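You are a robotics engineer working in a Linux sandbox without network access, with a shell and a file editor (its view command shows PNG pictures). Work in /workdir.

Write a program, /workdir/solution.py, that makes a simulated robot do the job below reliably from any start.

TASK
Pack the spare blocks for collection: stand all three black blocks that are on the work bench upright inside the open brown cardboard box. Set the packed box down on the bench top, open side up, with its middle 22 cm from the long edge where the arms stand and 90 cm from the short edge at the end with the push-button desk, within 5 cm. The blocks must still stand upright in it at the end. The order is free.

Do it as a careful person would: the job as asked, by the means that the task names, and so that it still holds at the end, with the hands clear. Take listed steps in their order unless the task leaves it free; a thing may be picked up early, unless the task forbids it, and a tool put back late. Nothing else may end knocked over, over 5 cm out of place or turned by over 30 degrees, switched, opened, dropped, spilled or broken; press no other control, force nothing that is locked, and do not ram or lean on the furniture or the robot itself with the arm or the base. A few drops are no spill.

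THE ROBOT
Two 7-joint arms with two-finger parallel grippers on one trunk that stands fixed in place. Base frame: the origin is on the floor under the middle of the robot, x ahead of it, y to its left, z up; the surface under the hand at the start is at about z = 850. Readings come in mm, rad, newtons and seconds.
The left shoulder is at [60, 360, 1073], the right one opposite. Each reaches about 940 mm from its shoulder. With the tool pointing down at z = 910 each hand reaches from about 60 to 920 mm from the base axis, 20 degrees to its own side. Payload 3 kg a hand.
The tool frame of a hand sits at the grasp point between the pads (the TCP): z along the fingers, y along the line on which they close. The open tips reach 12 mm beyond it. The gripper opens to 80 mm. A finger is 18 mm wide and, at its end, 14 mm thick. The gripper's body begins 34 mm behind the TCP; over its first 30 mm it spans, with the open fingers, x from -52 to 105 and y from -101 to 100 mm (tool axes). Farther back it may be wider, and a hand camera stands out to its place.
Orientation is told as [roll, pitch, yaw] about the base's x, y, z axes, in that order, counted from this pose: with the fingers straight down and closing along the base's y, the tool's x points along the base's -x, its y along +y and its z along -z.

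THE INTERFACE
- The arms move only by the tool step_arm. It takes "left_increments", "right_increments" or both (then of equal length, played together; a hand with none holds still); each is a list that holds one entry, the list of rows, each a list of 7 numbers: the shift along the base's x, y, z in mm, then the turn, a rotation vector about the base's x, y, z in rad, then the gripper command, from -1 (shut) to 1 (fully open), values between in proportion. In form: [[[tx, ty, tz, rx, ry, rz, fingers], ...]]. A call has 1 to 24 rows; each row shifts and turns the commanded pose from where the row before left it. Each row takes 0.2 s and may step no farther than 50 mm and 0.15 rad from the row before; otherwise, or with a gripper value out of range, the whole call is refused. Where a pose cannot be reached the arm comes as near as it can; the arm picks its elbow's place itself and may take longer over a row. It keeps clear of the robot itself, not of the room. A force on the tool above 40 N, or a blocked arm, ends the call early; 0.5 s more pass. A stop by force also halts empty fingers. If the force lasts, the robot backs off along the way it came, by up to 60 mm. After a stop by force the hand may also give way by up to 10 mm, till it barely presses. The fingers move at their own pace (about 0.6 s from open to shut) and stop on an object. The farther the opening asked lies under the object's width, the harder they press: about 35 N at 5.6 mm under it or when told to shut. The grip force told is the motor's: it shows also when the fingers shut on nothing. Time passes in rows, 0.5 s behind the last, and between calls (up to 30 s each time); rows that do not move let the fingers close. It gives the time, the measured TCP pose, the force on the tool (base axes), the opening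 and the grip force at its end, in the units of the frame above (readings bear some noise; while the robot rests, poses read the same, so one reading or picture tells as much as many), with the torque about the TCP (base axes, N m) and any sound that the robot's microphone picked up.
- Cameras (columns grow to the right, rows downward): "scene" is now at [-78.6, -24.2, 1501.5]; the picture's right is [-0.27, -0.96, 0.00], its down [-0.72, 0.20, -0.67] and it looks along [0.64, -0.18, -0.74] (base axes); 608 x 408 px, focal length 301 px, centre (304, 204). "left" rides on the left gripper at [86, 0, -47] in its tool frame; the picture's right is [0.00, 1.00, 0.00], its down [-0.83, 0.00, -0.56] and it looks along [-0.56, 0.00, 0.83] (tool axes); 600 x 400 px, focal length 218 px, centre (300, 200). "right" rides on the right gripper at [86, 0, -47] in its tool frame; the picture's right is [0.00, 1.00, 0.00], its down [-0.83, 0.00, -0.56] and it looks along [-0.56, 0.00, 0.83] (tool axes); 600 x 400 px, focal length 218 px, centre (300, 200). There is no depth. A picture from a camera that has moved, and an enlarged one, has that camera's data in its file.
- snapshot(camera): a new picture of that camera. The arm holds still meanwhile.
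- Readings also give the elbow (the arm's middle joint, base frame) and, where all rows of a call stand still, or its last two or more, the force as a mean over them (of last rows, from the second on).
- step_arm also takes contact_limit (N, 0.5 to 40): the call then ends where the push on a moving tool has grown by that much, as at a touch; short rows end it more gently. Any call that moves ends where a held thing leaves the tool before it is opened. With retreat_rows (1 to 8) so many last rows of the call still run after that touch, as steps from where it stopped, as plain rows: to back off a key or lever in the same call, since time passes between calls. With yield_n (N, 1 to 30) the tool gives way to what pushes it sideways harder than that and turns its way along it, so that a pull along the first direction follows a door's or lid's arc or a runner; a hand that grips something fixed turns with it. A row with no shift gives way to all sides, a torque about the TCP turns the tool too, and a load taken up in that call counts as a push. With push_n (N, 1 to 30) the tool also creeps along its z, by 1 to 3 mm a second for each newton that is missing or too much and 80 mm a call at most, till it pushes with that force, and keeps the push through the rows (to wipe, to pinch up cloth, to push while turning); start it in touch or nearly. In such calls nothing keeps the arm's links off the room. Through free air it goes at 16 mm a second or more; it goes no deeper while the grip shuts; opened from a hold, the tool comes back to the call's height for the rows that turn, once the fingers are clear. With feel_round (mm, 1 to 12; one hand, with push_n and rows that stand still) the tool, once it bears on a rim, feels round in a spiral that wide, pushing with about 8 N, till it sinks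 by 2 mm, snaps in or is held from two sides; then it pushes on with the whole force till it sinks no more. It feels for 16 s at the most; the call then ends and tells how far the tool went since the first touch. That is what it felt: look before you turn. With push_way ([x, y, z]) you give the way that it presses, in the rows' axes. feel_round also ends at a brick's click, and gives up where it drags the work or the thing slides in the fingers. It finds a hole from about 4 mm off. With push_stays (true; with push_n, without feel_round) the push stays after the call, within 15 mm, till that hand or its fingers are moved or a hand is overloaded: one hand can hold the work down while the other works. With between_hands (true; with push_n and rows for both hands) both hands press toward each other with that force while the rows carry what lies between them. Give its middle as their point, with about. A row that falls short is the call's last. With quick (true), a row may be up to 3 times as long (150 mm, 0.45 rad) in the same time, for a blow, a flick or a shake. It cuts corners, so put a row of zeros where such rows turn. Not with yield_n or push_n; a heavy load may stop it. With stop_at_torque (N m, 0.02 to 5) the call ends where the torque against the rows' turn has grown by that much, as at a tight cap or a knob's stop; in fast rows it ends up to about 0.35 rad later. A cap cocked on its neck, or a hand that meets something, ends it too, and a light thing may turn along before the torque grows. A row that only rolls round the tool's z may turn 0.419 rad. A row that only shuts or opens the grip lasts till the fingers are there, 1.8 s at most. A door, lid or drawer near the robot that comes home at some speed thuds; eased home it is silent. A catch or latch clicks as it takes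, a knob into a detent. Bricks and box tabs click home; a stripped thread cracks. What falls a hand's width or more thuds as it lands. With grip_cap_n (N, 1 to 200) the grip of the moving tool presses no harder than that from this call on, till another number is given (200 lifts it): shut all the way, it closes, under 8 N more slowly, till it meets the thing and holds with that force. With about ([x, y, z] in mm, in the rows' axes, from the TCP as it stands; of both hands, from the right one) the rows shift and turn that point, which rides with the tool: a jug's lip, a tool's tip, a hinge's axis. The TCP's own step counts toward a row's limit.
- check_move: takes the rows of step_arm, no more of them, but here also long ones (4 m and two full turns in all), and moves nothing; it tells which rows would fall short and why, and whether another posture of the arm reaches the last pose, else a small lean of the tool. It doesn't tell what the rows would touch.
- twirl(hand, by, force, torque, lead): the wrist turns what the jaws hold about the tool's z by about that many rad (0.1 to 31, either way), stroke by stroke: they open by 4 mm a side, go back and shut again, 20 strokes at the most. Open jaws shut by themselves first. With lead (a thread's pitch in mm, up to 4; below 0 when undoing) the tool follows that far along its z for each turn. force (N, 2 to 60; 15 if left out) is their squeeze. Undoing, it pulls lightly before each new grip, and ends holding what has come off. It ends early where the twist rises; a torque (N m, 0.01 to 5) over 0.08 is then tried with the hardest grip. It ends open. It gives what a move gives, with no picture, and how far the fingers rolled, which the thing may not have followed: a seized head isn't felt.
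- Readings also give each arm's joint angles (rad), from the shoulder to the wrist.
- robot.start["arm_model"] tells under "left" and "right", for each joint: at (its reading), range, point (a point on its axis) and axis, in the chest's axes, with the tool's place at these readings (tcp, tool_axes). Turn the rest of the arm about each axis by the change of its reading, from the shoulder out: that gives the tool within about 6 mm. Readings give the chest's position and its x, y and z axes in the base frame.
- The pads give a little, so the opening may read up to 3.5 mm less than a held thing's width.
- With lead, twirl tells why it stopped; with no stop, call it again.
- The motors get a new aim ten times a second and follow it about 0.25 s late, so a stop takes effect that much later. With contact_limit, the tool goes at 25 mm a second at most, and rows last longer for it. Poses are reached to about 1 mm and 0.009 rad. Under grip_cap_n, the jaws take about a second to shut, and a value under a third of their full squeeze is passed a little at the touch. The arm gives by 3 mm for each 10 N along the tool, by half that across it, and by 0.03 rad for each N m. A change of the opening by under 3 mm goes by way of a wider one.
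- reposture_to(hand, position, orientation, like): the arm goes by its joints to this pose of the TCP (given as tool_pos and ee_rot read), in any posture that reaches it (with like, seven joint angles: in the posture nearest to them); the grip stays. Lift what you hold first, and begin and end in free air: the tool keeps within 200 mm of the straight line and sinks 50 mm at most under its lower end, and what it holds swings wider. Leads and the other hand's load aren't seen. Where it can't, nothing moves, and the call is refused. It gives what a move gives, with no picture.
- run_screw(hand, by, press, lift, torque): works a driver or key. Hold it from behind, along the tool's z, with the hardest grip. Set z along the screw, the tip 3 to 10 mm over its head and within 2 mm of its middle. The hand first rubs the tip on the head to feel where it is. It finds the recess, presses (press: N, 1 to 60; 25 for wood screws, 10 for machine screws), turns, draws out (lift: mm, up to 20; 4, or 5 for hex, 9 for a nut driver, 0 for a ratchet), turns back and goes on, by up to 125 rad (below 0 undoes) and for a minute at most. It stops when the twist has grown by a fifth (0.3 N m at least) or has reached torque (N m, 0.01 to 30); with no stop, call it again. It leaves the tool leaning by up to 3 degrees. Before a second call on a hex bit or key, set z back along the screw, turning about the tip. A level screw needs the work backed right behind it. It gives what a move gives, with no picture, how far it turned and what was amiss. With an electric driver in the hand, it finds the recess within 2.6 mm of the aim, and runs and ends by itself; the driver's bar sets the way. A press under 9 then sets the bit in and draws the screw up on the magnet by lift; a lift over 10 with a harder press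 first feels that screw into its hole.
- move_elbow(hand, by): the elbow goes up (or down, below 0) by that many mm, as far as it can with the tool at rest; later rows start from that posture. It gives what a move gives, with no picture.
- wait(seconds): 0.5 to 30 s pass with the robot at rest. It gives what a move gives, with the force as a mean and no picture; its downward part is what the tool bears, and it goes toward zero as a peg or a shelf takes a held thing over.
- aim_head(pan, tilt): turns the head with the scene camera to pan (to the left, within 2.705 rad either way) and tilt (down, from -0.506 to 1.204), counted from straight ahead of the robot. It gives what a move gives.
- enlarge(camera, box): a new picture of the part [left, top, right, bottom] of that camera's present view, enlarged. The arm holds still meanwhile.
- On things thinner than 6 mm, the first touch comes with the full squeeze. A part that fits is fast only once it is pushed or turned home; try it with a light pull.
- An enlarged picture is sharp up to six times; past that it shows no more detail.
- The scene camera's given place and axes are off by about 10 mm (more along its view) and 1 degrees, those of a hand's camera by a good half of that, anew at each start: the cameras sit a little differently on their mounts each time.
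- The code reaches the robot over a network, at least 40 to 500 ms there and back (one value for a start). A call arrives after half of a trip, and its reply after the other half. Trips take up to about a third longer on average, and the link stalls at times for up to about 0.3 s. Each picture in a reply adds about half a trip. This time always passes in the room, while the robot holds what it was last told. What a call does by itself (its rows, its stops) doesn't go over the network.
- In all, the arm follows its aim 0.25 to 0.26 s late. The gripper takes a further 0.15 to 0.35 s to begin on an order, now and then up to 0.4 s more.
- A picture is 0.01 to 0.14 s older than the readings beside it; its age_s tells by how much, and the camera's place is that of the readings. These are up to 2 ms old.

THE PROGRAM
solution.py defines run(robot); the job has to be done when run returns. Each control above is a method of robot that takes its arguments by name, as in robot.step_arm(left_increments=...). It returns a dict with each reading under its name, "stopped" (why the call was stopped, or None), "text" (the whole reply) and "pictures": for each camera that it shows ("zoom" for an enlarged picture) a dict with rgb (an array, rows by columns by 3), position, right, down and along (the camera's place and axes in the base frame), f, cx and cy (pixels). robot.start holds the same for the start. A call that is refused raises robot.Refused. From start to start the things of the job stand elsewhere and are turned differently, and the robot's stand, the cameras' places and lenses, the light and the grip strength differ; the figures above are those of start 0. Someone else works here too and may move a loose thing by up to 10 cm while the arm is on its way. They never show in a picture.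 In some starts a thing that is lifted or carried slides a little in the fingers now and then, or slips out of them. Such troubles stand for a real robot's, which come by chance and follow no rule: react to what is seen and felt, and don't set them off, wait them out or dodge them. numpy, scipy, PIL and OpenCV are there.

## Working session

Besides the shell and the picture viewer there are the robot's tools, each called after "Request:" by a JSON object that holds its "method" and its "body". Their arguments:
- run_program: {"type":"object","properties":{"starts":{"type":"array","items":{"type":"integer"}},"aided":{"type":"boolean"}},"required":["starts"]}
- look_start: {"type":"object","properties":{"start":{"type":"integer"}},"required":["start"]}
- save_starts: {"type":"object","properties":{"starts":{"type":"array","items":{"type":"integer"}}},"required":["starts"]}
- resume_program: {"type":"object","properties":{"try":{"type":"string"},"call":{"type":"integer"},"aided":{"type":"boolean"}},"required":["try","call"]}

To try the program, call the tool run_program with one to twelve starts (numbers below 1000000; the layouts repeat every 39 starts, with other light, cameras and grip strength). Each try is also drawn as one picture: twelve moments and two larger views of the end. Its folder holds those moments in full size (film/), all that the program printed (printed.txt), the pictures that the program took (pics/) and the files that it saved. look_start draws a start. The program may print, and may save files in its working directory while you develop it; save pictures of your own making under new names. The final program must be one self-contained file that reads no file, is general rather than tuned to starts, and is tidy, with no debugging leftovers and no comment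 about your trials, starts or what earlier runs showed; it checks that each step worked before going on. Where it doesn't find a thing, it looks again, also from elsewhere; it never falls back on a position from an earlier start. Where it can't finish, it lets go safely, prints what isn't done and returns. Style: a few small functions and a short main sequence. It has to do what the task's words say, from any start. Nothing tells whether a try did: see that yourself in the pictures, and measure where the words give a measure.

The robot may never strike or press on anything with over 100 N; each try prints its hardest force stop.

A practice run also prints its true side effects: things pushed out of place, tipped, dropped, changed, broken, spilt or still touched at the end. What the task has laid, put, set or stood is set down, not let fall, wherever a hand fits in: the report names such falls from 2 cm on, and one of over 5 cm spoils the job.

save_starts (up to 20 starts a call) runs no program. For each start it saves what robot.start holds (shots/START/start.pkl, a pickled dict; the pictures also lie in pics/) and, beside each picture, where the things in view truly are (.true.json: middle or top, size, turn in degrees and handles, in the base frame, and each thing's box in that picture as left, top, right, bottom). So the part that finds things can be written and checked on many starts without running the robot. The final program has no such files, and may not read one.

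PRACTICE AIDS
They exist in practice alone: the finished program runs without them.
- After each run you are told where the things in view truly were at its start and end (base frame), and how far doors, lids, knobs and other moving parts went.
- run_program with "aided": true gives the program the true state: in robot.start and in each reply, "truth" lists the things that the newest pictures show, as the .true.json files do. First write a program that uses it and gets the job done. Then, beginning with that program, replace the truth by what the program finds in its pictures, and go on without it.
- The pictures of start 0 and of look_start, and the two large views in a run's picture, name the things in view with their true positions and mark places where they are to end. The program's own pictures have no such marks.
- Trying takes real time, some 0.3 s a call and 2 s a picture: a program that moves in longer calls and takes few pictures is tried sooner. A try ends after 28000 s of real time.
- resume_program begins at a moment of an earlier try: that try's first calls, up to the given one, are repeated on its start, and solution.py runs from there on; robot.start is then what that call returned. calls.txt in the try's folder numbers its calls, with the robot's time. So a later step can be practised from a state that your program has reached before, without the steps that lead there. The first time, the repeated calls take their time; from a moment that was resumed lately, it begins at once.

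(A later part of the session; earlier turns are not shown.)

```bash
cd /workdir && ls && cat core.py
```

```text
a_.py
aided.py
bare.py
bench.py
cal.py
col.py
core.py
core_v1.py
core_v2.py
core_v3.py
core_v4.py
core_v5.py
data.py
ed.py
exp.py
exp_slide.py
final_v1.py
fp.py
fuzz.py
fz1.txt
fz2.txt
jt.py
lab.py
lg.sh
lib0.py
lib1.py
mont.py
mounts.pkl
mounts.py
mv.py
o1
o2
padcal.py
padcal2.py
per.py
pics
plot.py
rep.py
rot.pkl
rot.py
runs
shots
simplan.py
solution.py
start0
summ.py
t.py
tail.py
v
"""Stand three black blocks in the cardboard box and set the box down at its collection place.

The robot looks, does one thing, and looks again until the pictures show the job done.
Lengths are in mm, angles in rad. A hand pose is [x, y, z, roll, pitch, yaw] in the base frame.
"""
import heapq
import itertools
from contextlib import suppress
from dataclasses import dataclass, field, replace
from functools import cache, partial
from operator import itemgetter

import cv2
import numpy as np
from scipy.optimize import least_squares, minimize
from scipy.spatial.transform import Rotation

SIDE = {'left': 1, 'right': -1}
BENCH, BOX_FLOOR, RIM = 850, 856, 1010
BENCH_DEPTH = 800
FROM_CORNER = np.array([220, 900])           # the box's place, from the bench's front right corner
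PACKING_X = 560                              # both hands reach into the box this far ahead
SLOTS = ((0, 44), (36, -44), (-36, -44))     # places in the box that leave room for the hand
OPEN, TRAVEL = 80, 1080                      # full opening, safe TCP height
VIEWPOINTS = ((330, 0, 240, 1250, 0), (400, 0, 620, 1250, 0.2), (600, 0, 330, 1250, 0.3))
QUARTER = np.pi / 2


class Setback(Exception):
    """A step did not work; the robot has to let go and look again."""


class Slip(Setback):
    """The held thing has left the fingers."""


class Lost(Exception):
    """Something that the job needs cannot be found or reached."""


# ---------------------------------------------------------------- shapes

def corners(xs, ys, zs):
    return np.array(list(itertools.product(xs, ys, zs)), float)


def lattice(*ranges):
    return corners(*[np.linspace(a, b, int(abs(b - a) / 20) + 2) for a, b in ranges])


def spin(angle):
    return np.array([[np.cos(angle), -np.sin(angle)], [np.sin(angle), np.cos(angle)]])


def wrap(angle, period=2 * np.pi):
    return (angle + period / 2) % period - period / 2


BLOCK = np.vstack([corners((-36, 36), (-18, 18), (-48, 42)), corners((-36, 36), (-12, 12), (48,))])
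LABEL = corners((-18, 18), (18,), (-45, -28))
# Which of a block's axes lie along x, y and z. A lying block's top end points along its x.
STANCES = {'upright': [0, 1, 2], 'flat': [2, 0, 1], 'on edge': [2, 1, 0]}
SHAPES = {kind: BLOCK[:, order] + [0, 0, BLOCK[:, order[2]].max()] for kind, order in STANCES.items()}
SHAPES['upside down'] = SHAPES['upright']
SHAPES['box'] = np.vstack([
    corners((-154, 154), (-114, 114), (0,)), corners((-158, 158), (-118, 118), (160,)),
    corners((-173, 173), (-112, 112), (60,)), corners((-152, 152), (-133, 133), (60,))])
SLIDES = [spin(twelfth * np.pi / 6) @ [length, 0] for length in (50, 100) for twelfth in range(12)]
INNER, OUTER = np.array([150, 110]), np.array([158, 118])    # half sizes of the box at its rim
PAD = np.vstack([corners((-8.9, 8.9), (40.2, 48.4), (-6.3, 7.5)), corners((-5, 5), (40.2, 48.4), (10.5,))])
FINGER = np.vstack([corners((-9, 9), (0, width), (z,))
                    for width, z in ((14, 12), (14, -6), (20, -20), (26, -34))])
HAND = np.vstack([
    lattice((-16, 16), (-101, 101), (-34, -100)), lattice((-30, 30), (-80, 80), (-34, -100)),
    lattice((-52, 105), (-18, 18), (-34, -80)), corners((-45, 0, 45), (-45, 0, 45), (-120, -150)),
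    corners((-70, 0, 70), (-70, 0, 70), (-180, -220, -260))])


@dataclass(frozen=True)
class Thing:
    """The box, or a block in one of its stances."""
    kind: str
    x: float
    y: float
    yaw: float
    foot: float = BENCH

    @property
    def xy(self):
        return np.array([self.x, self.y])

    @property
    def extent(self):
        """Half length, half width and height."""
        return SHAPES[self.kind].max(axis=0)

    @property
    def boxed(self):
        return self.foot > BENCH

    def at(self, u, v):
        return self.xy + spin(self.yaw) @ [u, v]

    def local(self, points):
        return (np.asarray(points)[..., :2] - self.xy) @ spin(self.yaw)

    def place(self, points):
        return np.c_[points[:, :2] @ spin(self.yaw).T + self.xy, points[:, 2] + self.foot]

    def outline(self):
        return self.place(SHAPES[self.kind])

    def gap(self, xy):
        """Distance from the footprint."""
        return np.linalg.norm(np.maximum(abs(self.local(xy)) - self.extent[:2], 0), axis=-1)

    def offsets(self, points):
        """How far the points are beside and above the block, or the box's walls and hanging flaps."""
        side = self.gap(points)
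        if self.kind == 'box':
            local = abs(self.local(points))
            flare = np.clip(0.16 * (RIM - points[:, 2:]), 0, 16)
            side = np.linalg.norm(np.maximum(local - OUTER - flare, 0), axis=1)
            side = np.maximum(side, (INNER - local).min(axis=1))
        return side, points[:, 2] - self.foot - self.extent[2]


# ---------------------------------------------------------------- hand poses

def tool_axes(pose):
    return Rotation.from_euler('xyz', pose[3:]).as_matrix() * [-1, 1, -1]


def from_tool(pose, points):
    return pose[:3] + points @ tool_axes(pose).T


def to_tool(pose, points):
    return (points - pose[:3]) @ tool_axes(pose)


def hand_points(opening):
    finger = FINGER + [0, opening / 2, 0]
    return np.vstack([HAND, finger, finger * [1, -1, 1]])


def wrist(pose):
    return from_tool(pose, np.array([0, 0, -207]))


def wrist_middle(hand, xy):
    """The yaw at which the wrist is in the middle of its range."""
    return np.arctan2(xy[1] - 360 * SIDE[hand], xy[0] - 60) - SIDE[hand] * np.pi / 4


def hand_pose(hand, xy, z, yaw=0.0, pitch=0.0):
    middle = wrist_middle(hand, xy)
    return np.array([xy[0], xy[1], z, 0, pitch, middle + wrap(yaw - middle)])


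def rest_pose(hand):
    return hand_pose(hand, (330, 550 * SIDE[hand]), 1250)


def at_height(pose, z):
    return np.r_[pose[:2], z, pose[3:]]


def strain(hand, pose):
    """How awkward a pose is for the arm; infinite if it is out of reach."""
    span = np.linalg.norm(wrist(pose) - [60, 360 * SIDE[hand], 1073])
    twist = abs(pose[5] - wrist_middle(hand, pose))
    if not 250 < span < 780 or twist > 2.65:
        return np.inf
    return (span - 500) ** 2 / 200 + 20 * twist ** 2


# ---------------------------------------------------------------- pictures

def ramp(value, middle, half):
    return np.clip((value - middle) / half, -1, 1)


def hull_mask(pixels, shape):
    hull = cv2.convexHull(np.round(16 * pixels).astype(np.int32))
    return cv2.fillConvexPoly(np.zeros(shape, np.uint8), hull, 1, shift=4).view(bool)


def climb(score, start, steps):
    """The nearby maximum of score."""
    simplex = np.vstack([np.zeros(len(start)), np.eye(len(start))])
    for scale in (1, 0.3):
        best = minimize(lambda x: -score(start + x * steps * scale), simplex[0], method='Nelder-Mead',
                        options={'initial_simplex': simplex, 'xatol': 0.05, 'fatol': np.inf})
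        start = start + best.x * steps * scale
    return start


@dataclass
class Camera:
    """The bench's colour in a hand camera, and how the camera is turned and shifted on its mount."""
    white: tuple = (1, 1, 1)
    turn: tuple = (0, 0, 0)
    shift: tuple = (0, 0, 0)


class View:
    """A hand camera's picture. Its masks run from 1 (yes) through 0 (cannot tell) to -1 (no)."""

    def __init__(self, picture, camera):
        given = np.c_[picture['right'], picture['down'], picture['along']]
        self.axes = given @ Rotation.from_rotvec(camera.turn).as_matrix()
        self.eye = picture['position'] + self.axes @ camera.shift
        self.focal, self.centre = picture['f'], np.array([picture['cx'], picture['cy']]) - 0.5
        self.colour = cv2.GaussianBlur(picture['rgb'].astype(np.float32), (0, 0), 0.7) / np.float32(camera.white)
        self.light = self.colour.mean(axis=2)
        red, green, blue = np.moveaxis(self.colour, 2, 0)
        warmth = red - blue
        hue = (red - green) / np.maximum(warmth, 0.05)
        tint = warmth / (self.light + 0.01)
        matt = cv2.morphologyEx(self.light, cv2.MORPH_OPEN, np.ones((3, 3)))
        dim = np.interp(matt, (0.25, 0.38, 0.5, 0.7), (1, 0.4, 0, -1))
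        # A block's lettering and its bluish glints do not speak against it.
        lettering = cv2.morphologyEx(dim, cv2.MORPH_CLOSE, np.ones((9, 9)))
        glint = np.minimum(ramp(tint, -0.03, -0.03), ramp(matt, 0.9, -0.1))
        self.dark = np.minimum(np.maximum(dim, np.minimum(np.maximum(lettering, glint), 0)),
                               np.interp(warmth, (0.05, 0.09, 0.12, 0.16), (1, 0, -0.2, -1)))
        self.brown = np.minimum(ramp(warmth, 0.12, 0.06), ramp(abs(hue - 0.48), 0.17, -0.04))
        self.pale = np.minimum(ramp(self.light, 0.55, 0.1), ramp(tint, 0.13, -0.05))

    def project(self, points):
        seen = (points - self.eye) @ self.axes
        return seen[:, :2] / np.maximum(seen[:, 2:], 5) * self.focal + self.centre

    def paint(self, points):
        """The pixels that the convex hull of the points covers."""
        return hull_mask(self.project(points), self.light.shape)

    def within(self, image, points):
        """The image's values inside the convex hull of the points."""
        pixels = self.project(points)
        (left, top), (right, bottom) = np.maximum([pixels.min(axis=0), pixels.max(axis=0) + 2], 0).astype(int)
        part = image[top:bottom, left:right]
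        return part[hull_mask(pixels - [left, top], part.shape)] if part.size else np.zeros(0)

    def sample(self, image, points):
        """The image's values at the points, 0 outside the picture."""
        pixels = np.round(self.project(points)).astype(int)[:, ::-1] + 1
        row, column = np.clip(pixels, 0, np.add(self.light.shape, 1)).T
        return np.pad(image, 1)[row, column]

    def discount(self, corner, pose, opening):
        """Leave out the fingers, and the floor and machines beyond the bench."""
        bench = self.paint(corners((corner[0] + 4, corner[0] + BENCH_DEPTH), (corner[1], 1000), (BENCH,)))
        self.brown[bench & (self.dark > 0)] = 0
        finger = FINGER * [1.5, 1.4, 1.1] + [0, opening / 2 - 3, 0]
        for mask in (self.dark, self.brown):
            mask[~bench & (mask > 0)] = 0
            for part in (finger, finger * [1, -1, 1], corners((-50, 36), (-100, 100), (-32,))):
                mask[self.paint(from_tool(pose, part))] = 0
        return self


def mount_turn(pictures):
    """How the camera is turned on its mount: the rays to a feature seen twice have to meet."""
    sift, sights, pairs = cv2.SIFT_create(contrastThreshold=0.02, enable_precise_upscale=True), [], []
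    for picture in pictures:
        view, (spots, looks) = View(picture, Camera()), sift.detectAndCompute(picture['rgb'], None)
        sights.append((view, np.array([[*(spot.pt - view.centre) / view.focal, 1] for spot in spots]), looks))
    for (one, rays, looks), (other, other_rays, other_looks) in itertools.combinations(sights, 2):
        matches = cv2.BFMatcher().knnMatch(looks, other_looks, k=2)
        i, j = np.array([(best.queryIdx, best.trainIdx) for best, second in matches
                         if best.distance < 0.7 * second.distance], int).reshape(-1, 2).T
        moved = np.linalg.norm(rays[i] - other_rays[j], axis=1) > 0.05
        pairs.append((one, rays[i[moved]], other, other_rays[j[moved]]))

    def misses(turn):
        matrix, pixels = Rotation.from_rotvec(turn).as_matrix(), [50 * turn]
        for one, rays, other, other_rays in pairs:
            normals = np.cross(rays @ (one.axes @ matrix).T, other.eye - one.eye)
            miss = np.sum(normals * (other_rays @ (other.axes @ matrix).T), axis=1)
            pixels.append(miss / np.linalg.norm(normals, axis=1) * other.focal)
        return np.concatenate(pixels)

    rough = least_squares(misses, np.zeros(3), loss='cauchy', f_scale=2).x
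    return least_squares(misses, rough, loss='cauchy', f_scale=0.4).x


def mount_shift(pictures, pose, camera):
    """How far the camera sits from its given place, told by the dark finger pads; None if unclear."""
    view = View(dict(pictures[-1], rgb=np.max([picture['rgb'] for picture in pictures], axis=0)), camera)
    pads = [from_tool(pose, PAD * [1, side, 1]) for side in (1, -1)]
    dark = ramp(view.light / np.percentile(view.light[240:370, 110:490], 6), 1.6, -0.3)

    def covered(shift):
        return np.concatenate([view.within(dark, pad - view.axes @ shift) for pad in pads])

    def score(shift):
        return covered(shift).sum()

    shift = climb(score, max(corners(*[(-8, 0, 8)] * 3), key=score), 4)
    return shift if covered(shift).mean() > 0.4 else None


def bench_corner(views):
    """The front right corner of the pale bench top; None if unclear."""
    xs, ys = np.arange(100, 480, 2.0), np.arange(-1250, -650, 2.0)
    pale = np.mean([view.sample(view.pale, corners(xs, ys, (BENCH,))) for view in views], axis=0)
    pale = pale.reshape(len(xs), len(ys))
    total = pale[::-1, ::-1].cumsum(axis=0).cumsum(axis=1)[::-1, ::-1]
    i, j = np.unravel_index(total.argmax(), total.shape)
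    clear = i > 10 and j > 10 and max(pale[i - 10:i, j:].mean(), pale[i:, j - 10:j].mean()) < 0 < total[i, j]
    return np.array([xs[i], ys[j]]) if clear else None


# A layer is a view together with the mask in which a thing is sought.

def cover(layers, thing):
    outline = thing.outline()
    return sum(view.within(mask, outline).sum() for view, mask in layers)


def match(layers, thing):
    """How fully the thing's outline is filled in the two views that show it best."""
    filled = [view.within(mask, thing.outline()) for view, mask in layers]
    return np.mean(sorted(pixels.sum() / max(len(pixels), 400) for pixels in filled)[-2:])


def fit(layers, guess, inertia=0.0):
    """Shift and turn the guess until its outline fits; inertia holds it where the views say nothing."""
    start, scale = np.array([guess.x, guess.y, guess.yaw]), np.array([1, 1, guess.extent[0]])

    def score(x):
        return cover(layers, Thing(guess.kind, *x, guess.foot)) - inertia * np.sum(((x - start) * scale) ** 2)

    return Thing(guess.kind, *climb(score, start, 10 / scale), guess.foot)


def search(layers, kinds, seeds, foot, tries=2):
    """The best fitting thing near any of the seed points; None if the masks show none."""
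    votes = np.array([view.sample(mask, seeds) for view, mask in layers])
    seeds = seeds[(votes.max(axis=0) > 0.5) & (votes.min(axis=0) > -0.5)]
    if not len(seeds):
        return None
    score, fits = partial(cover, layers), []
    for kind in kinds:
        guesses = [max((Thing(kind, x, y, yaw, foot) for x, y, _ in seeds[::1 + len(seeds) // 60]), key=score)
< truncated lines 398-860 >
...ove[side < margin], initial=block.foot + least - passing[:, 2].min())
        brink = max(scene.corner[0] + 110 - first[0], 0)
        price = lift * (1 + np.linalg.norm((last - first)[:2]) / 100 + brink / 20)
        return price, [at_height(pose, pose[2] + lift) for pose in (first, last)]

    block, start, end = move.block, move.grip.on(move.block), move.end
    load = to_tool(start, block.place(lattice(*zip(block.extent * [-1, -1, 0], block.extent))))
    points = np.vstack([hand_points(40), load])
    side, above = scene.offsets(np.vstack([from_tool(pose, points) for pose in (start, end)]), block)
    least = 32 if block.kind == 'flat' else 20
    margin = max(np.min(0.8 * side[above < 0], initial=14), 2)
    options = [list(map(leg, stops, stops[1:])) for stops in courses(scene, move)]
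    prices, paths = zip(*min(options, key=lambda legs: sum(price for price, _ in legs)))
    return sum(prices), sum(paths, [])


def plan(bot, scene, block, ways, shuffle):
    """The easiest of the ways that is clear and in reach; None if there is none."""
    @cache
    def effort(grip):
        room = scene.clearance(grip.body(block), block)
        if room < 3:
            return np.inf
        insecurity = 600 * abs(grip.pitch) + 8 * grip.width(block) + 3 * abs(grip.ahead)
        return strain(grip.hand, grip.on(block)) + insecurity + 60 * max(14 - room, 0) + shuffle * np.random.rand()

    queue, refused = [], []
    for grip, last_grip, target in ways:
        if effort(grip) < np.inf:
            start, end = grip.on(block), last_grip.on(target)
            cost = effort(grip) + strain(grip.hand, end) + np.linalg.norm((end - start) * [1, 1, 0, 0, 0, 100])
            heapq.heappush(queue, Move(cost, block, grip, target, end))
    while queue and queue[0].cost < np.inf:
        move = heapq.heappop(queue)
        grip, start, end = move.grip, move.grip.on(block), move.end
        if refused.count(grip) > 2:
            continue
        if not move.path:
            points = from_tool(end, hand_points(grip.snug(block) - 2))
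            if scene.clearance(np.vstack([points, move.target.outline() + [0, 0, 9]]), block) > 4:
                price, path = route(scene, move)
                heapq.heappush(queue, replace(move, cost=move.cost + price, path=path))
        elif bot.can_reach({grip.hand: [at_height(start, TRAVEL), start, *move.path, end, at_height(end, TRAVEL)]}):
            return move
        else:
            refused.append(grip)
    return None


def slides_inside(scene, block):
    """Shifts that would let a hand get at a block in the box, with their prices."""
    for slide in SLIDES + [part * (scene.box.xy - block.xy) for part in (1, 0.6, 0.3)]:
        moved = replace(block, x=block.x + slide[0], y=block.y + slide[1])
        if (abs(scene.box.local(moved.outline())) < INNER).all():
            waist = block.place(lattice(*zip(block.extent * [-1, -1, 0.5], block.extent * [1, 1, 0.5])))
            rubs = sum(scene.clearance(waist + [*part * slide, 0], block) == 0 for part in (0.3, 0.6, 1))
            room = max(scene.clearance(grip.body(moved), block) for grip in grips(block))
            yield 60 * rubs - 15 * min(room, 14) + np.linalg.norm(moved.xy - scene.box.xy), slide


def slides_outside(scene, block):
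    """Shifts that would give a block on the bench more room, with their prices."""
    for slide in SLIDES:
        ahead, way = block.x + slide[0] - scene.corner[0], np.linspace(block.xy, block.xy + slide, 4)
        gaps = np.min([thing.gap(way) for thing in [scene.box] + scene.others(block)], axis=0)
        if gaps.min() > min(gaps[0] - 5, 60):
            yield 4 * max(ahead - 220, 0) - 3 * min(ahead, 180, gaps[-1]), slide


def presses(scene, block):
    """Ways to put one fingertip, or both, on a block: price, hand, opening and pose."""
    spots, z = corners((-1, 0, 1), (-1, 0, 1), (0,)) * (block.extent - 9), block.foot + block.extent[2] + 13
    yaws = scene.box.yaw + np.arange(8) * np.pi / 4
    for hand, (u, v, _), yaw, pitch, finger in itertools.product(SIDE, spots, yaws, (0, -0.3, -0.5), (0, 47, -47)):
        pose, opening = hand_pose(hand, block.at(u, v) + spin(yaw) @ [0, finger], z, yaw, pitch), OPEN * bool(finger)
        room = scene.clearance(from_tool(pose, hand_points(opening)), block)
        price = strain(hand, pose) / 4 + np.hypot(u, v) + 100 * abs(pitch) + abs(finger) + 15 * max(10 - room, 0)
        if room > 3 and price < np.inf:
            yield price, hand, opening, pose


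def drag_plan(bot, scene, block, shuffle):
    """Where a fingertip can press on a block, and how it slides the block along; None if it cannot."""
    def shuffled(options):
        return sorted(((price + shuffle * np.random.rand(), *rest) for price, *rest in options), key=itemgetter(0))

    slides = shuffled((slides_inside if block.boxed else slides_outside)(scene, block))[:6]
    ways = [(cost + price, *press, np.r_[slide, 0, 0, 0, 0])
            for cost, *press in shuffled(presses(scene, block)) for price, slide in slides]
    for _, hand, opening, start, slide in sorted(ways, key=itemgetter(0)):
        if (scene.clearance(from_tool(start + slide, hand_points(opening)), block) > 3 and bot.can_reach(
                {hand: [at_height(start, TRAVEL), start, start + slide, at_height(start + slide, TRAVEL)]})):
            return hand, opening, start, slide
    return None


def box_holds(loaded):
    """Ways to hold the box by its walls, with their prices. A loaded box is best held in both hands."""
    if loaded:
        yield -5000, [('left', 157, 0, -QUARTER), ('right', -157, 0, -QUARTER)]
    for hand, side, along, turn in itertools.product(SIDE, (1, -1), (0, 1, -1), (0, np.pi)):
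        yield 800 * abs(along), [(hand, 90 * along, 117 * side, turn)]
        yield 800 * abs(along) + 300, [(hand, 157 * side, 55 * along, turn + QUARTER)]


def box_plan(bot, scene, way, shuffle):
    """The easiest paths on which the hands can carry the box along the way."""
    options, loaded = [], any(block.boxed for block in scene.blocks)
    for price, holds in box_holds(loaded):
        paths = {hand: [hand_pose(hand, box.at(u, v), 1000 if loaded else 1012, box.yaw + turn) for box in way]
                 for hand, u, v, turn in holds}
        effort = max(strain(hand, at_height(pose, 1040)) for hand, path in paths.items() for pose in path)
        options.append((price + effort + shuffle * np.random.rand(), paths))
    for price, paths in sorted(options, key=itemgetter(0)):
        from_above = {hand: [at_height(path[0], TRAVEL), *path] for hand, path in paths.items()}
        if price < np.inf and bot.can_reach(from_above):
            return paths
    raise Setback('no hand can get at the box')


# ---------------------------------------------------------------- actions

def take(bot, scene, block, grip):
    """Go down to the block, looking again on the way, and grip it."""
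    hand, others = grip.hand, scene.others(block)
    bot.go_above({hand: grip.on(block)})
    if scene.clearance(from_tool(grip.on(block), hand_points(OPEN)), block) < 14:
        bot.jaws({hand: grip.snug(block)})
    for z in (1050, block.foot + block.extent[2] + 32):
        pose = at_height(grip.on(block), z)
        if bot.feel({hand: pose}) if z < 1050 else bot.move({hand: [pose]}):
            raise Setback('the hand met something')
        layers = without(block_layers([bot.look(hand)], scene.box, block.boxed), others)
        seen = fit(layers, block, inertia=1)
        if match(layers, seen) < 0.2 or np.linalg.norm(seen.xy - block.xy) > 20:
            raise Setback('the block has been moved')
        block = seen
    bot.move({hand: [at_height(grip.on(block), z)]}, step=10)
    if bot.feel({hand: grip.on(block)}):
        raise Setback('the hand met something')
    bot.grip(hand, grip.width(block))


def lower(bot, hand, pose, boxed):
    """Lower the held block by feel; True if it came to rest at the height of the pose."""
    slow = pose[2] + (115 if boxed else 25)
    if bot.aim[hand][2] > slow:
        bot.move({hand: [at_height(pose, slow)]}, step=25)
    return bot.feel({hand: at_height(pose, pose[2] - 10)}, force=4) and bot.pose(hand)[2] < pose[2] + 28


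def box_offset(bot, box, hands, loads=()):
    """How far the box stands from where it was seen before."""
    layers = without(box_layers([bot.look(hand) for hand in hands]), loads)
    return np.linalg.norm(fit(layers, box, inertia=3).xy - box.xy)


def sag(bot, hand, load):
    """How far the load, an outline in the tool's axes, has slid down in the fingers."""
    view, outline = View(bot.picture(hand), bot.cameras[hand]), from_tool(bot.pose(hand), load)
    return max(range(-10, 40, 3), key=lambda drop: view.within(view.dark, outline - [0, 0, drop]).sum())


def carry_over_rim(bot, scene, move, path):
    """Carry the block over its slot, as long as it sits well in the fingers; True if the box is still there."""
    hand, target = move.grip.hand, move.target
    for poses in filter(len, (path[:-2], path[-2:-1])):
        bot.move({hand: poses}, step=40)
        if sag(bot, hand, to_tool(move.end, target.outline())) > 12:
            raise Slip('the block has slid in the fingers')
    bot.move({hand: path[-1:]}, step=40)
    load = replace(target, foot=target.foot + path[-1][2] - move.end[2])
    return box_offset(bot, scene.box, [hand], [load]) < 18


def transfer(bot, scene, move):
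    """Carry a block to its target, or back to where it was if it cannot be set down there."""
    hand, block, target = move.grip.hand, move.block, move.target
    take(bot, scene, block, move.grip)
    scene.stood.discard(scene.slot_of(block))
    start, free = bot.aim[hand], True
    path = [at_height(start, move.path[0][2])] + move.path[1:]
    if target.boxed and not block.boxed:
        free = carry_over_rim(bot, scene, move, path)
    else:
        bot.move({hand: path}, step=40)
    if not free or not lower(bot, hand, move.end, target.boxed):
        bot.move({hand: path[::-1]}, step=40)
        lower(bot, hand, start, block.boxed)
        bot.let_go([hand])
        raise Setback('the place for the block was not free')
    bot.let_go([hand])
    scene.stood.update({scene.slot_of(target)} - {None})


def drag(bot, scene, blocks, shuffle):
    """Press on one of the blocks with the fingertips and slide it to where it has more room."""
    for block in blocks:
        if way := drag_plan(bot, scene, block, shuffle):
            break
    else:
        raise Setback('no hand can get at a block')
    hand, opening, start, slide = way
    bot.go_above({hand: start})
    bot.jaws({hand: opening})
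    touched = bot.feel({hand: at_height(start, block.foot + 35)})
    if not touched or bot.aim[hand][2] > block.foot + 135:
        raise Setback('the fingers did not land on the block')
    press = {'step': 6, 'push_n': 8, 'push_way': [0, 0, -1]}
    bot.play({hand: [bot.aim[hand]]}, **press)
    bot.play({hand: [bot.aim[hand] + slide]}, contact_limit=16, **press)
    bot.let_go([hand])


def carry_box(bot, scene, way, shuffle):
    """Grip the box by its walls, carry it along the way and set it down."""
    def poses(step, z):
        return {hand: at_height(path[step], z) for hand, path in paths.items()}

    paths = box_plan(bot, scene, way, shuffle)
    bot.go_above(poses(0, TRAVEL))
    if box_offset(bot, scene.box, paths) > 18:
        raise Setback('the box has been moved')
    if bot.feel(poses(0, 985)):
        raise Setback('a hand met the box')
    for hand in paths:
        bot.grip(hand, 14)
    bot.move({hand: path[:1] for hand, path in paths.items()}, step=8)
    bot.move({hand: path[1:] for hand, path in paths.items()}, step=20)
    bot.feel(poses(-1, 978))
    bot.let_go(paths)


# ---------------------------------------------------------------- the job

def wishes(scene):
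    """What would bring the job on, most useful first: a kind of move, and the blocks that it is for."""
    def upright(blocks):
        return [block for block in blocks if block.kind == 'upright']

    def lying(blocks):
        return [block for block in blocks if block.kind != 'upright']

    inside, stray = [block for block in scene.blocks if block.boxed], scene.strays()
    fallen = [block for block in inside if scene.slot_of(block) not in scene.stood]
    ready = [block for block in scene.blocks if block not in inside + stray]
    if fallen:
        return [(packing, upright(fallen)), (laying, lying(fallen)), (parking, fallen), (parking, inside)]
    if len(scene.packing_way()) > 1:
        return [(laying, lying(stray)), (parking, stray)]
    return [(packing, upright(ready)), (squeezing, upright(ready)), (raising, lying(ready)),
            (laying, lying(ready + stray)), (parking, stray),
            (packing, [block for block in inside if upright(ready) and scene.askew(block) > 10])]


def best_move(bot, scene, shuffle):
    """The easiest move of the most useful kind that can be made; None if there is none."""
    for kind, blocks in wishes(scene):
        moves = [move for block in blocks if (move := plan(bot, scene, block, kind(scene, block), shuffle))]
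        if moves:
            return min(moves)
    return None


def pack_and_deliver(bot, stood):
    """Look and act until the box is seen at its place with every block in it; stood collects the filled slots."""
    goal = bot.corner + FROM_CORNER
    delivered, misses, drags = False, 0, 0
    for _ in range(80):
        try:
            scene = replace(survey(bot, thorough=misses > 1), stood=stood)
            stood &= {scene.slot_of(block) for block in scene.blocks}
            packed = len(stood) == len(scene.blocks)
            if packed and delivered and np.linalg.norm(scene.box.xy - goal) < 20:
                return
            wanted, delivered = [block for _, blocks in wishes(scene) for block in blocks], False
            if packed or not wanted:
                carry_box(bot, scene, scene.box_way(goal) if packed else scene.packing_way(), 300 * misses)
                delivered = packed
            elif misses % 3 < 2 and (move := best_move(bot, scene, 300 * misses)):
                transfer(bot, scene, move)
                drags = 0
            else:
                drags += 1
                drag(bot, scene, wanted, 60 * (drags - 1))
            misses = 0
        except Setback as setback:
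            print(f'Looking again: {setback}.')
            bot.withdraw()
            misses += not isinstance(setback, Slip)
            if misses > 8:
                break
    raise Lost('too many attempts failed')


def run(robot):
    bot, stood = Bot(robot), set()
    try:
        calibrate(bot)
        pack_and_deliver(bot, stood)
        print('Done.' if len(stood) == 3 else f'Not done: only {len(stood)} of the three blocks were found.')
    except (Lost, robot.Refused) as reason:
        bot.withdraw()
        print(f'Not done: {3 - len(stood)} blocks are left to pack and the box is not delivered ({reason}).')
```

```bash
cd /workdir && cat tail.py; cat lg.sh
```

```text
# ================================================================ practice harness
import pickle, time
np.set_printoptions(suppress=True, precision=1, linewidth=200)
Thing.__repr__ = lambda s: f'<{s.kind} {s.x:.0f} {s.y:.0f} {np.degrees(s.yaw):.0f}{" in" if s.boxed else ""}>'
Grip.__repr__ = lambda s: f'[{s.hand} a{s.ahead} h{s.height:.0f} t{np.degrees(s.turn):.0f} p{s.pitch:.2f}]'
LIMIT = 28
DEV = dict(log=[], truth=[], bot=None)
_picture = Bot.picture
def picture(self, hand):
    r = self.robot.snapshot(camera=hand); p = r['pictures'][hand]; DEV['truth'] = r.get('truth', []); DEV['bot'] = self
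    if 'truth' in r:
        DEV['log'].append(dict(cam=hand, pic=dict(p, rgb=cv2.imencode('.png', p['rgb'])[1]), truth=r['truth'], pose=self.pose(hand), width=self.width(hand), t=self.state['time_s'], tag=DEV.get('tag')))
    return p
Bot.picture = picture
def traced(name, show):
    f = globals()[name]
    def g(*a, **k):
        old = DEV.get('tag'); DEV['tag'] = name
        show(*a, **k)
        try: return f(*a, **k)
        finally: DEV['tag'] = old
    globals()[name] = g
def now(): return f"{DEV['bot'].state['time_s']:.0f}s #{len(DEV['log'])}"
_survey = survey
def survey(bot, thorough):
    DEV['n'] = DEV.get('n', 0) + 1
    if DEV['n'] > LIMIT: raise Lost('practice limit')
    DEV['tag'] = 'survey'; n = len(DEV['log']); t0 = time.process_time(); scene = _survey(bot, thorough); T = {}
    for l in DEV['log'][n:]:
        for t in l['truth']:
            if t['name'] == 'black block' and not any(k != 'box' and np.linalg.norm(np.subtract(k, t['centre'])) < 10 for k in T): T[tuple(t['centre'])] = t
            if t['name'] == 'open cardboard box': T.setdefault('box', t)
            if t['name'] == 'ship carton': T['box'] = dict(t, centre=t['top'])
    out = []
    if 'box' in T:
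        t = T.pop('box'); out.append(f"box {scene.box.xy - t['centre'][:2]} {np.degrees(wrap(scene.box.yaw - np.radians(t['yaw']), np.pi)):.1f}")
    for t in T.values():
        b = min(scene.blocks, key=lambda b: np.linalg.norm(b.xy - t['centre'][:2]), default=None)
        h = t['foot_top_z'][1] - t['foot_top_z'][0]
        kind = 'upright' if t['tilt'] < 4 else 'flat' if abs(t['tilt'] - 90) < 4 and h < 42 else 'on edge' if abs(t['tilt'] - 90) < 4 and abs(h - 72) < 4 else 'ODD'
        if b is None or np.linalg.norm(b.xy - t['centre'][:2]) > 8 or kind != b.kind or abs(b.foot - t['foot_top_z'][0]) > 3:
            out.append(f"WRONG {kind} {t['centre']} yaw {t['yaw']} tilt {t['tilt']} z {t['foot_top_z']}")
        else: out.append(f"{b.xy - t['centre'][:2]} {np.degrees(wrap(b.yaw - np.radians(t['yaw']), QUARTER)):.0f}")
    print(now(), 'SURVEY', scene.box, scene.blocks, '|', '; '.join(out), f'cpu {time.process_time() - t0:.1f}')
    DEV['cpu'] = time.process_time()
    return scene
traced('transfer', lambda bot, scene, m: print(now(), '  MOVE', m.block, m.grip, '->', m.target, 'lifts', [round(p[2] - m.end[2]) for p in m.path[::2]], 'lane', round(m.path[1][0] - scene.corner[0]), f'cpu {time.process_time() - DEV["cpu"]:.1f}'))
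_drag_plan = drag_plan
def drag_plan(bot, scene, block, shuffle):
    r = _drag_plan(bot, scene, block, shuffle); print(now(), '  DRAG', block, r and (*r[:3], r[3][:2]), f'cpu {time.process_time() - DEV["cpu"]:.1f}'); return r
traced('carry_box', lambda bot, scene, way, shuffle: print(now(), '  BOX', way[0], way[-1]))
traced('take', lambda *a: None)
traced('box_offset', lambda *a: None)
_withdraw = Bot.withdraw
def withdraw(self):
    print(now(), '  at', [(self.pose(h), self.width(h)) for h in SIDE if self.pose(h)[2] < 1200], (self.state['stopped'] or '')[:90]); _withdraw(self)
Bot.withdraw = withdraw
_calibrate = calibrate
def calibrate(bot):
    DEV['tag'] = 'cal'; _calibrate(bot)
    be = [t for l in DEV['log'] for t in l['truth'] if t['name'] == 'work bench']
    print(now(), 'CAL', [(np.degrees(c.turn).round(2).tolist(), c.shift) for c in bot.cameras.values()], bot.corner, 'goal error', be and bot.corner + FROM_CORNER - np.array(be[0]['top'][:2]) + 200)
_run = run
def run(robot):
    try: _run(robot)
    finally:
        b = DEV['bot']; print(now(), 'END cpu', round(time.process_time())); print(' ' * 3000 + '.')
        if DEV['log']: pickle.dump(dict(log=DEV['log'], cameras={h: vars(c) for h, c in b.cameras.items()}, corner=b.corner), open('log.pkl', 'wb'))
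DROPS, CHANCE, NEAR, FAR, BOXDROP, FLIP = 0, 0.7, 70, 170, 0, False
_transfer, _move = transfer, Bot.move
def transfer(bot, scene, m):
    DEV['drop'] = m.target.boxed and not m.block.boxed and DEV.get('drops', 0) < DROPS and np.random.rand() < CHANCE
    try: _transfer(bot, scene, m)
    finally: DEV['drop'] = False
def move(self, paths, step=45):
    if DEV.get('drop') and self.holding:
        (hand, P), = paths.items(); a, b = P[-2:]; self.play({hand: P[:-1]}, 40); n = np.linalg.norm((b - a)[:2]); d = np.random.uniform(NEAR, FAR)
        DEV['drops'] = DEV.get('drops', 0) + 1; at = lambda s: b + (a - b) * np.clip(s / n, 0, 1)
        self.play({hand: [a, at(d + 60)]}, 40); self.holding = []; self.opening[hand] = 70
        self.play({hand: [at(d - 60), at(d - 60) + [0, 0, 1, 0, 0, 0]]}, 40); print(now(), f'  INJECTED {d:.0f}'); raise Slip('injected')
    if DEV.get('tag') == 'carry_box' and step == 20 and np.random.rand() < BOXDROP and DEV.get('bd', 0) < 2:
        DEV['bd'] = DEV.get('bd', 0) + 1; n = np.random.randint(1, 6); self.play({h: p[:n] for h, p in paths.items()}, 20)
        hand = np.random.choice(list(paths)); self.holding.remove(hand); self.opening[hand] = 50
        self.play({h: p[n:n + 2] for h, p in paths.items()}, 20); self.opening[hand] = 0; self.play({h: [self.aim[h] + [0, 0, 0.1, 0, 0, 0]] for h in paths})
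        print(now(), '  INJECTED box', hand, n); raise Slip('injected')
    _move(self, paths, step)
Bot.move = move
_top = top_end_first
def top_end_first(views, block):
    b = _top(views, block)
    return replace(b, yaw=b.yaw + np.pi) if FLIP and b.kind in ('flat', 'on edge') and not DEV.get('flipped') else b
_transfer2 = transfer
def transfer(bot, scene, m):
    _transfer2(bot, scene, m)
    if m.block.kind != m.target.kind: DEV['flipped'] = True
_play, _lower = Bot.play, lower
def play(self, paths, step=45, **o):
    try: return _play(self, paths, step, **o)
    finally:
        s = self.state['stopped']
        if s and 'left the tool' not in s and ('contact_limit' not in o or max(np.linalg.norm(self.state[h + '_force']) for h in paths) > 20):
            print(now(), '  STOP', s[:150], [(self.pose(h), self.width(h), self.state[h + '_force']) for h in paths], o)
Bot.play = play
def lower(bot, hand, pose, boxed):
    r = _lower(bot, hand, pose, boxed); dz = bot.pose(hand)[2] - pose[2]
    if not r or abs(dz + 1) > 5 or VERBOSE: print(now(), f'  LOWER {r} dz {dz:.1f} width {bot.width(hand)}', bot.state[hand + '_force'], (bot.state['stopped'] or '')[:100])
    return r
VERBOSE = False
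_sag = sag
def sag(bot, hand, load):
    old, DEV['tag'] = DEV.get('tag'), 'sag'; r = _sag(bot, hand, load); DEV['tag'] = old
    T = [round(bot.pose(hand)[2] - t['centre'][2] - 25) for t in DEV['truth'] if t['name'] == 'black block' and np.linalg.norm(bot.pose(hand)[:2] - t['centre'][:2]) < 30]
    if r > 5 or T and abs(T[0] - r) > 5: print(now(), '  SAG', r, T)
    return r
_move2, _play2 = Bot.move, Bot.play
DEV['joints'] = []
def play(self, paths, step=45, **o):
    try: return _play2(self, paths, step, **o)
    finally:
        s = self.state
        DEV['joints'].append(dict(t=s['time_s'], tag=DEV.get('tag'), **{h: (self.pose(h), np.array(s[h + '_joint angles']), np.array(s[h + '_elbow'])) for h in SIDE}))
Bot.play = play
def move(self, paths, step=45):
    try: _move2(self, paths, step)
    except Slip: raise
    except Setback:
        print(now(), '  SHORT', {h: (np.round(p[-1], 2).tolist(), np.round(self.pose(h), 2).tolist(), self.state[h + '_joint angles'], self.state[h + '_elbow']) for h, p in paths.items()}, repr(self.state['text'][:500])); raise
Bot.move = move
_run2 = run
def run(robot):
    try: _run2(robot)
    finally: pickle.dump(dict(joints=DEV['joints'], model=robot.start.get('arm_model')), open('joints.pkl', 'wb'))
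_box_plan, _box_holds, _can, _straighten = box_plan, box_holds, Bot.can_reach, Bot.straighten
FORCE = None
def box_holds(loaded):
    for price, holds in _box_holds(loaded):
        if FORCE and len(holds) == 1 and not loaded:
            u, v = map(abs, holds[0][1:3]); price -= 3000 * ((u, v) == FORCE)
        if FORCE == (0, 117) and len(holds) == 2: continue
        yield price, holds
def box_plan(bot, scene, way, shuffle):
    DEV['no'] = 0; r = _box_plan(bot, scene, way, shuffle)
    print(now(), '  HOLD', {h: (way[0].local(p[0]).round(), round(p[0][5], 2)) for h, p in r.items()}, 'refused', DEV['no']); return r
def can_reach(self, paths):
    r = _can(self, paths); DEV['no'] = DEV.get('no', 0) + (not r); return r
Bot.can_reach = can_reach
def straighten(self):
    t = self.state['time_s']; _straighten(self); z = [self.state[h + '_elbow'][2] for h in SIDE]
    if min(z) < 1335 or self.state['stopped']: print(now(), '  ELBOW', z, self.state['stopped'])
    DEV['joints'].append(dict(t=self.state['time_s'], tag='STRAIGHT', **{h: (self.pose(h), np.array(self.state[h + '_joint angles']), np.array(self.state[h + '_elbow'])) for h in SIDE}))
Bot.straighten = straighten
#!/bin/bash
for r in "$@"; do echo == $r; grep -v '^ *\.$' runs/$r/printed.txt | sed -e 's/stopped in row \([0-9]*\) (\([a-z]*\) hand): /r\1 /; s/; the commanded.*//; s/array//g; s/  */ /g; s/cpu [0-9.]*$//' | awk '/SURVEY/ && !/WRONG/ {sub(/\|.*/,"")} {print}' | cut -c1-${W:-230}; done
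```

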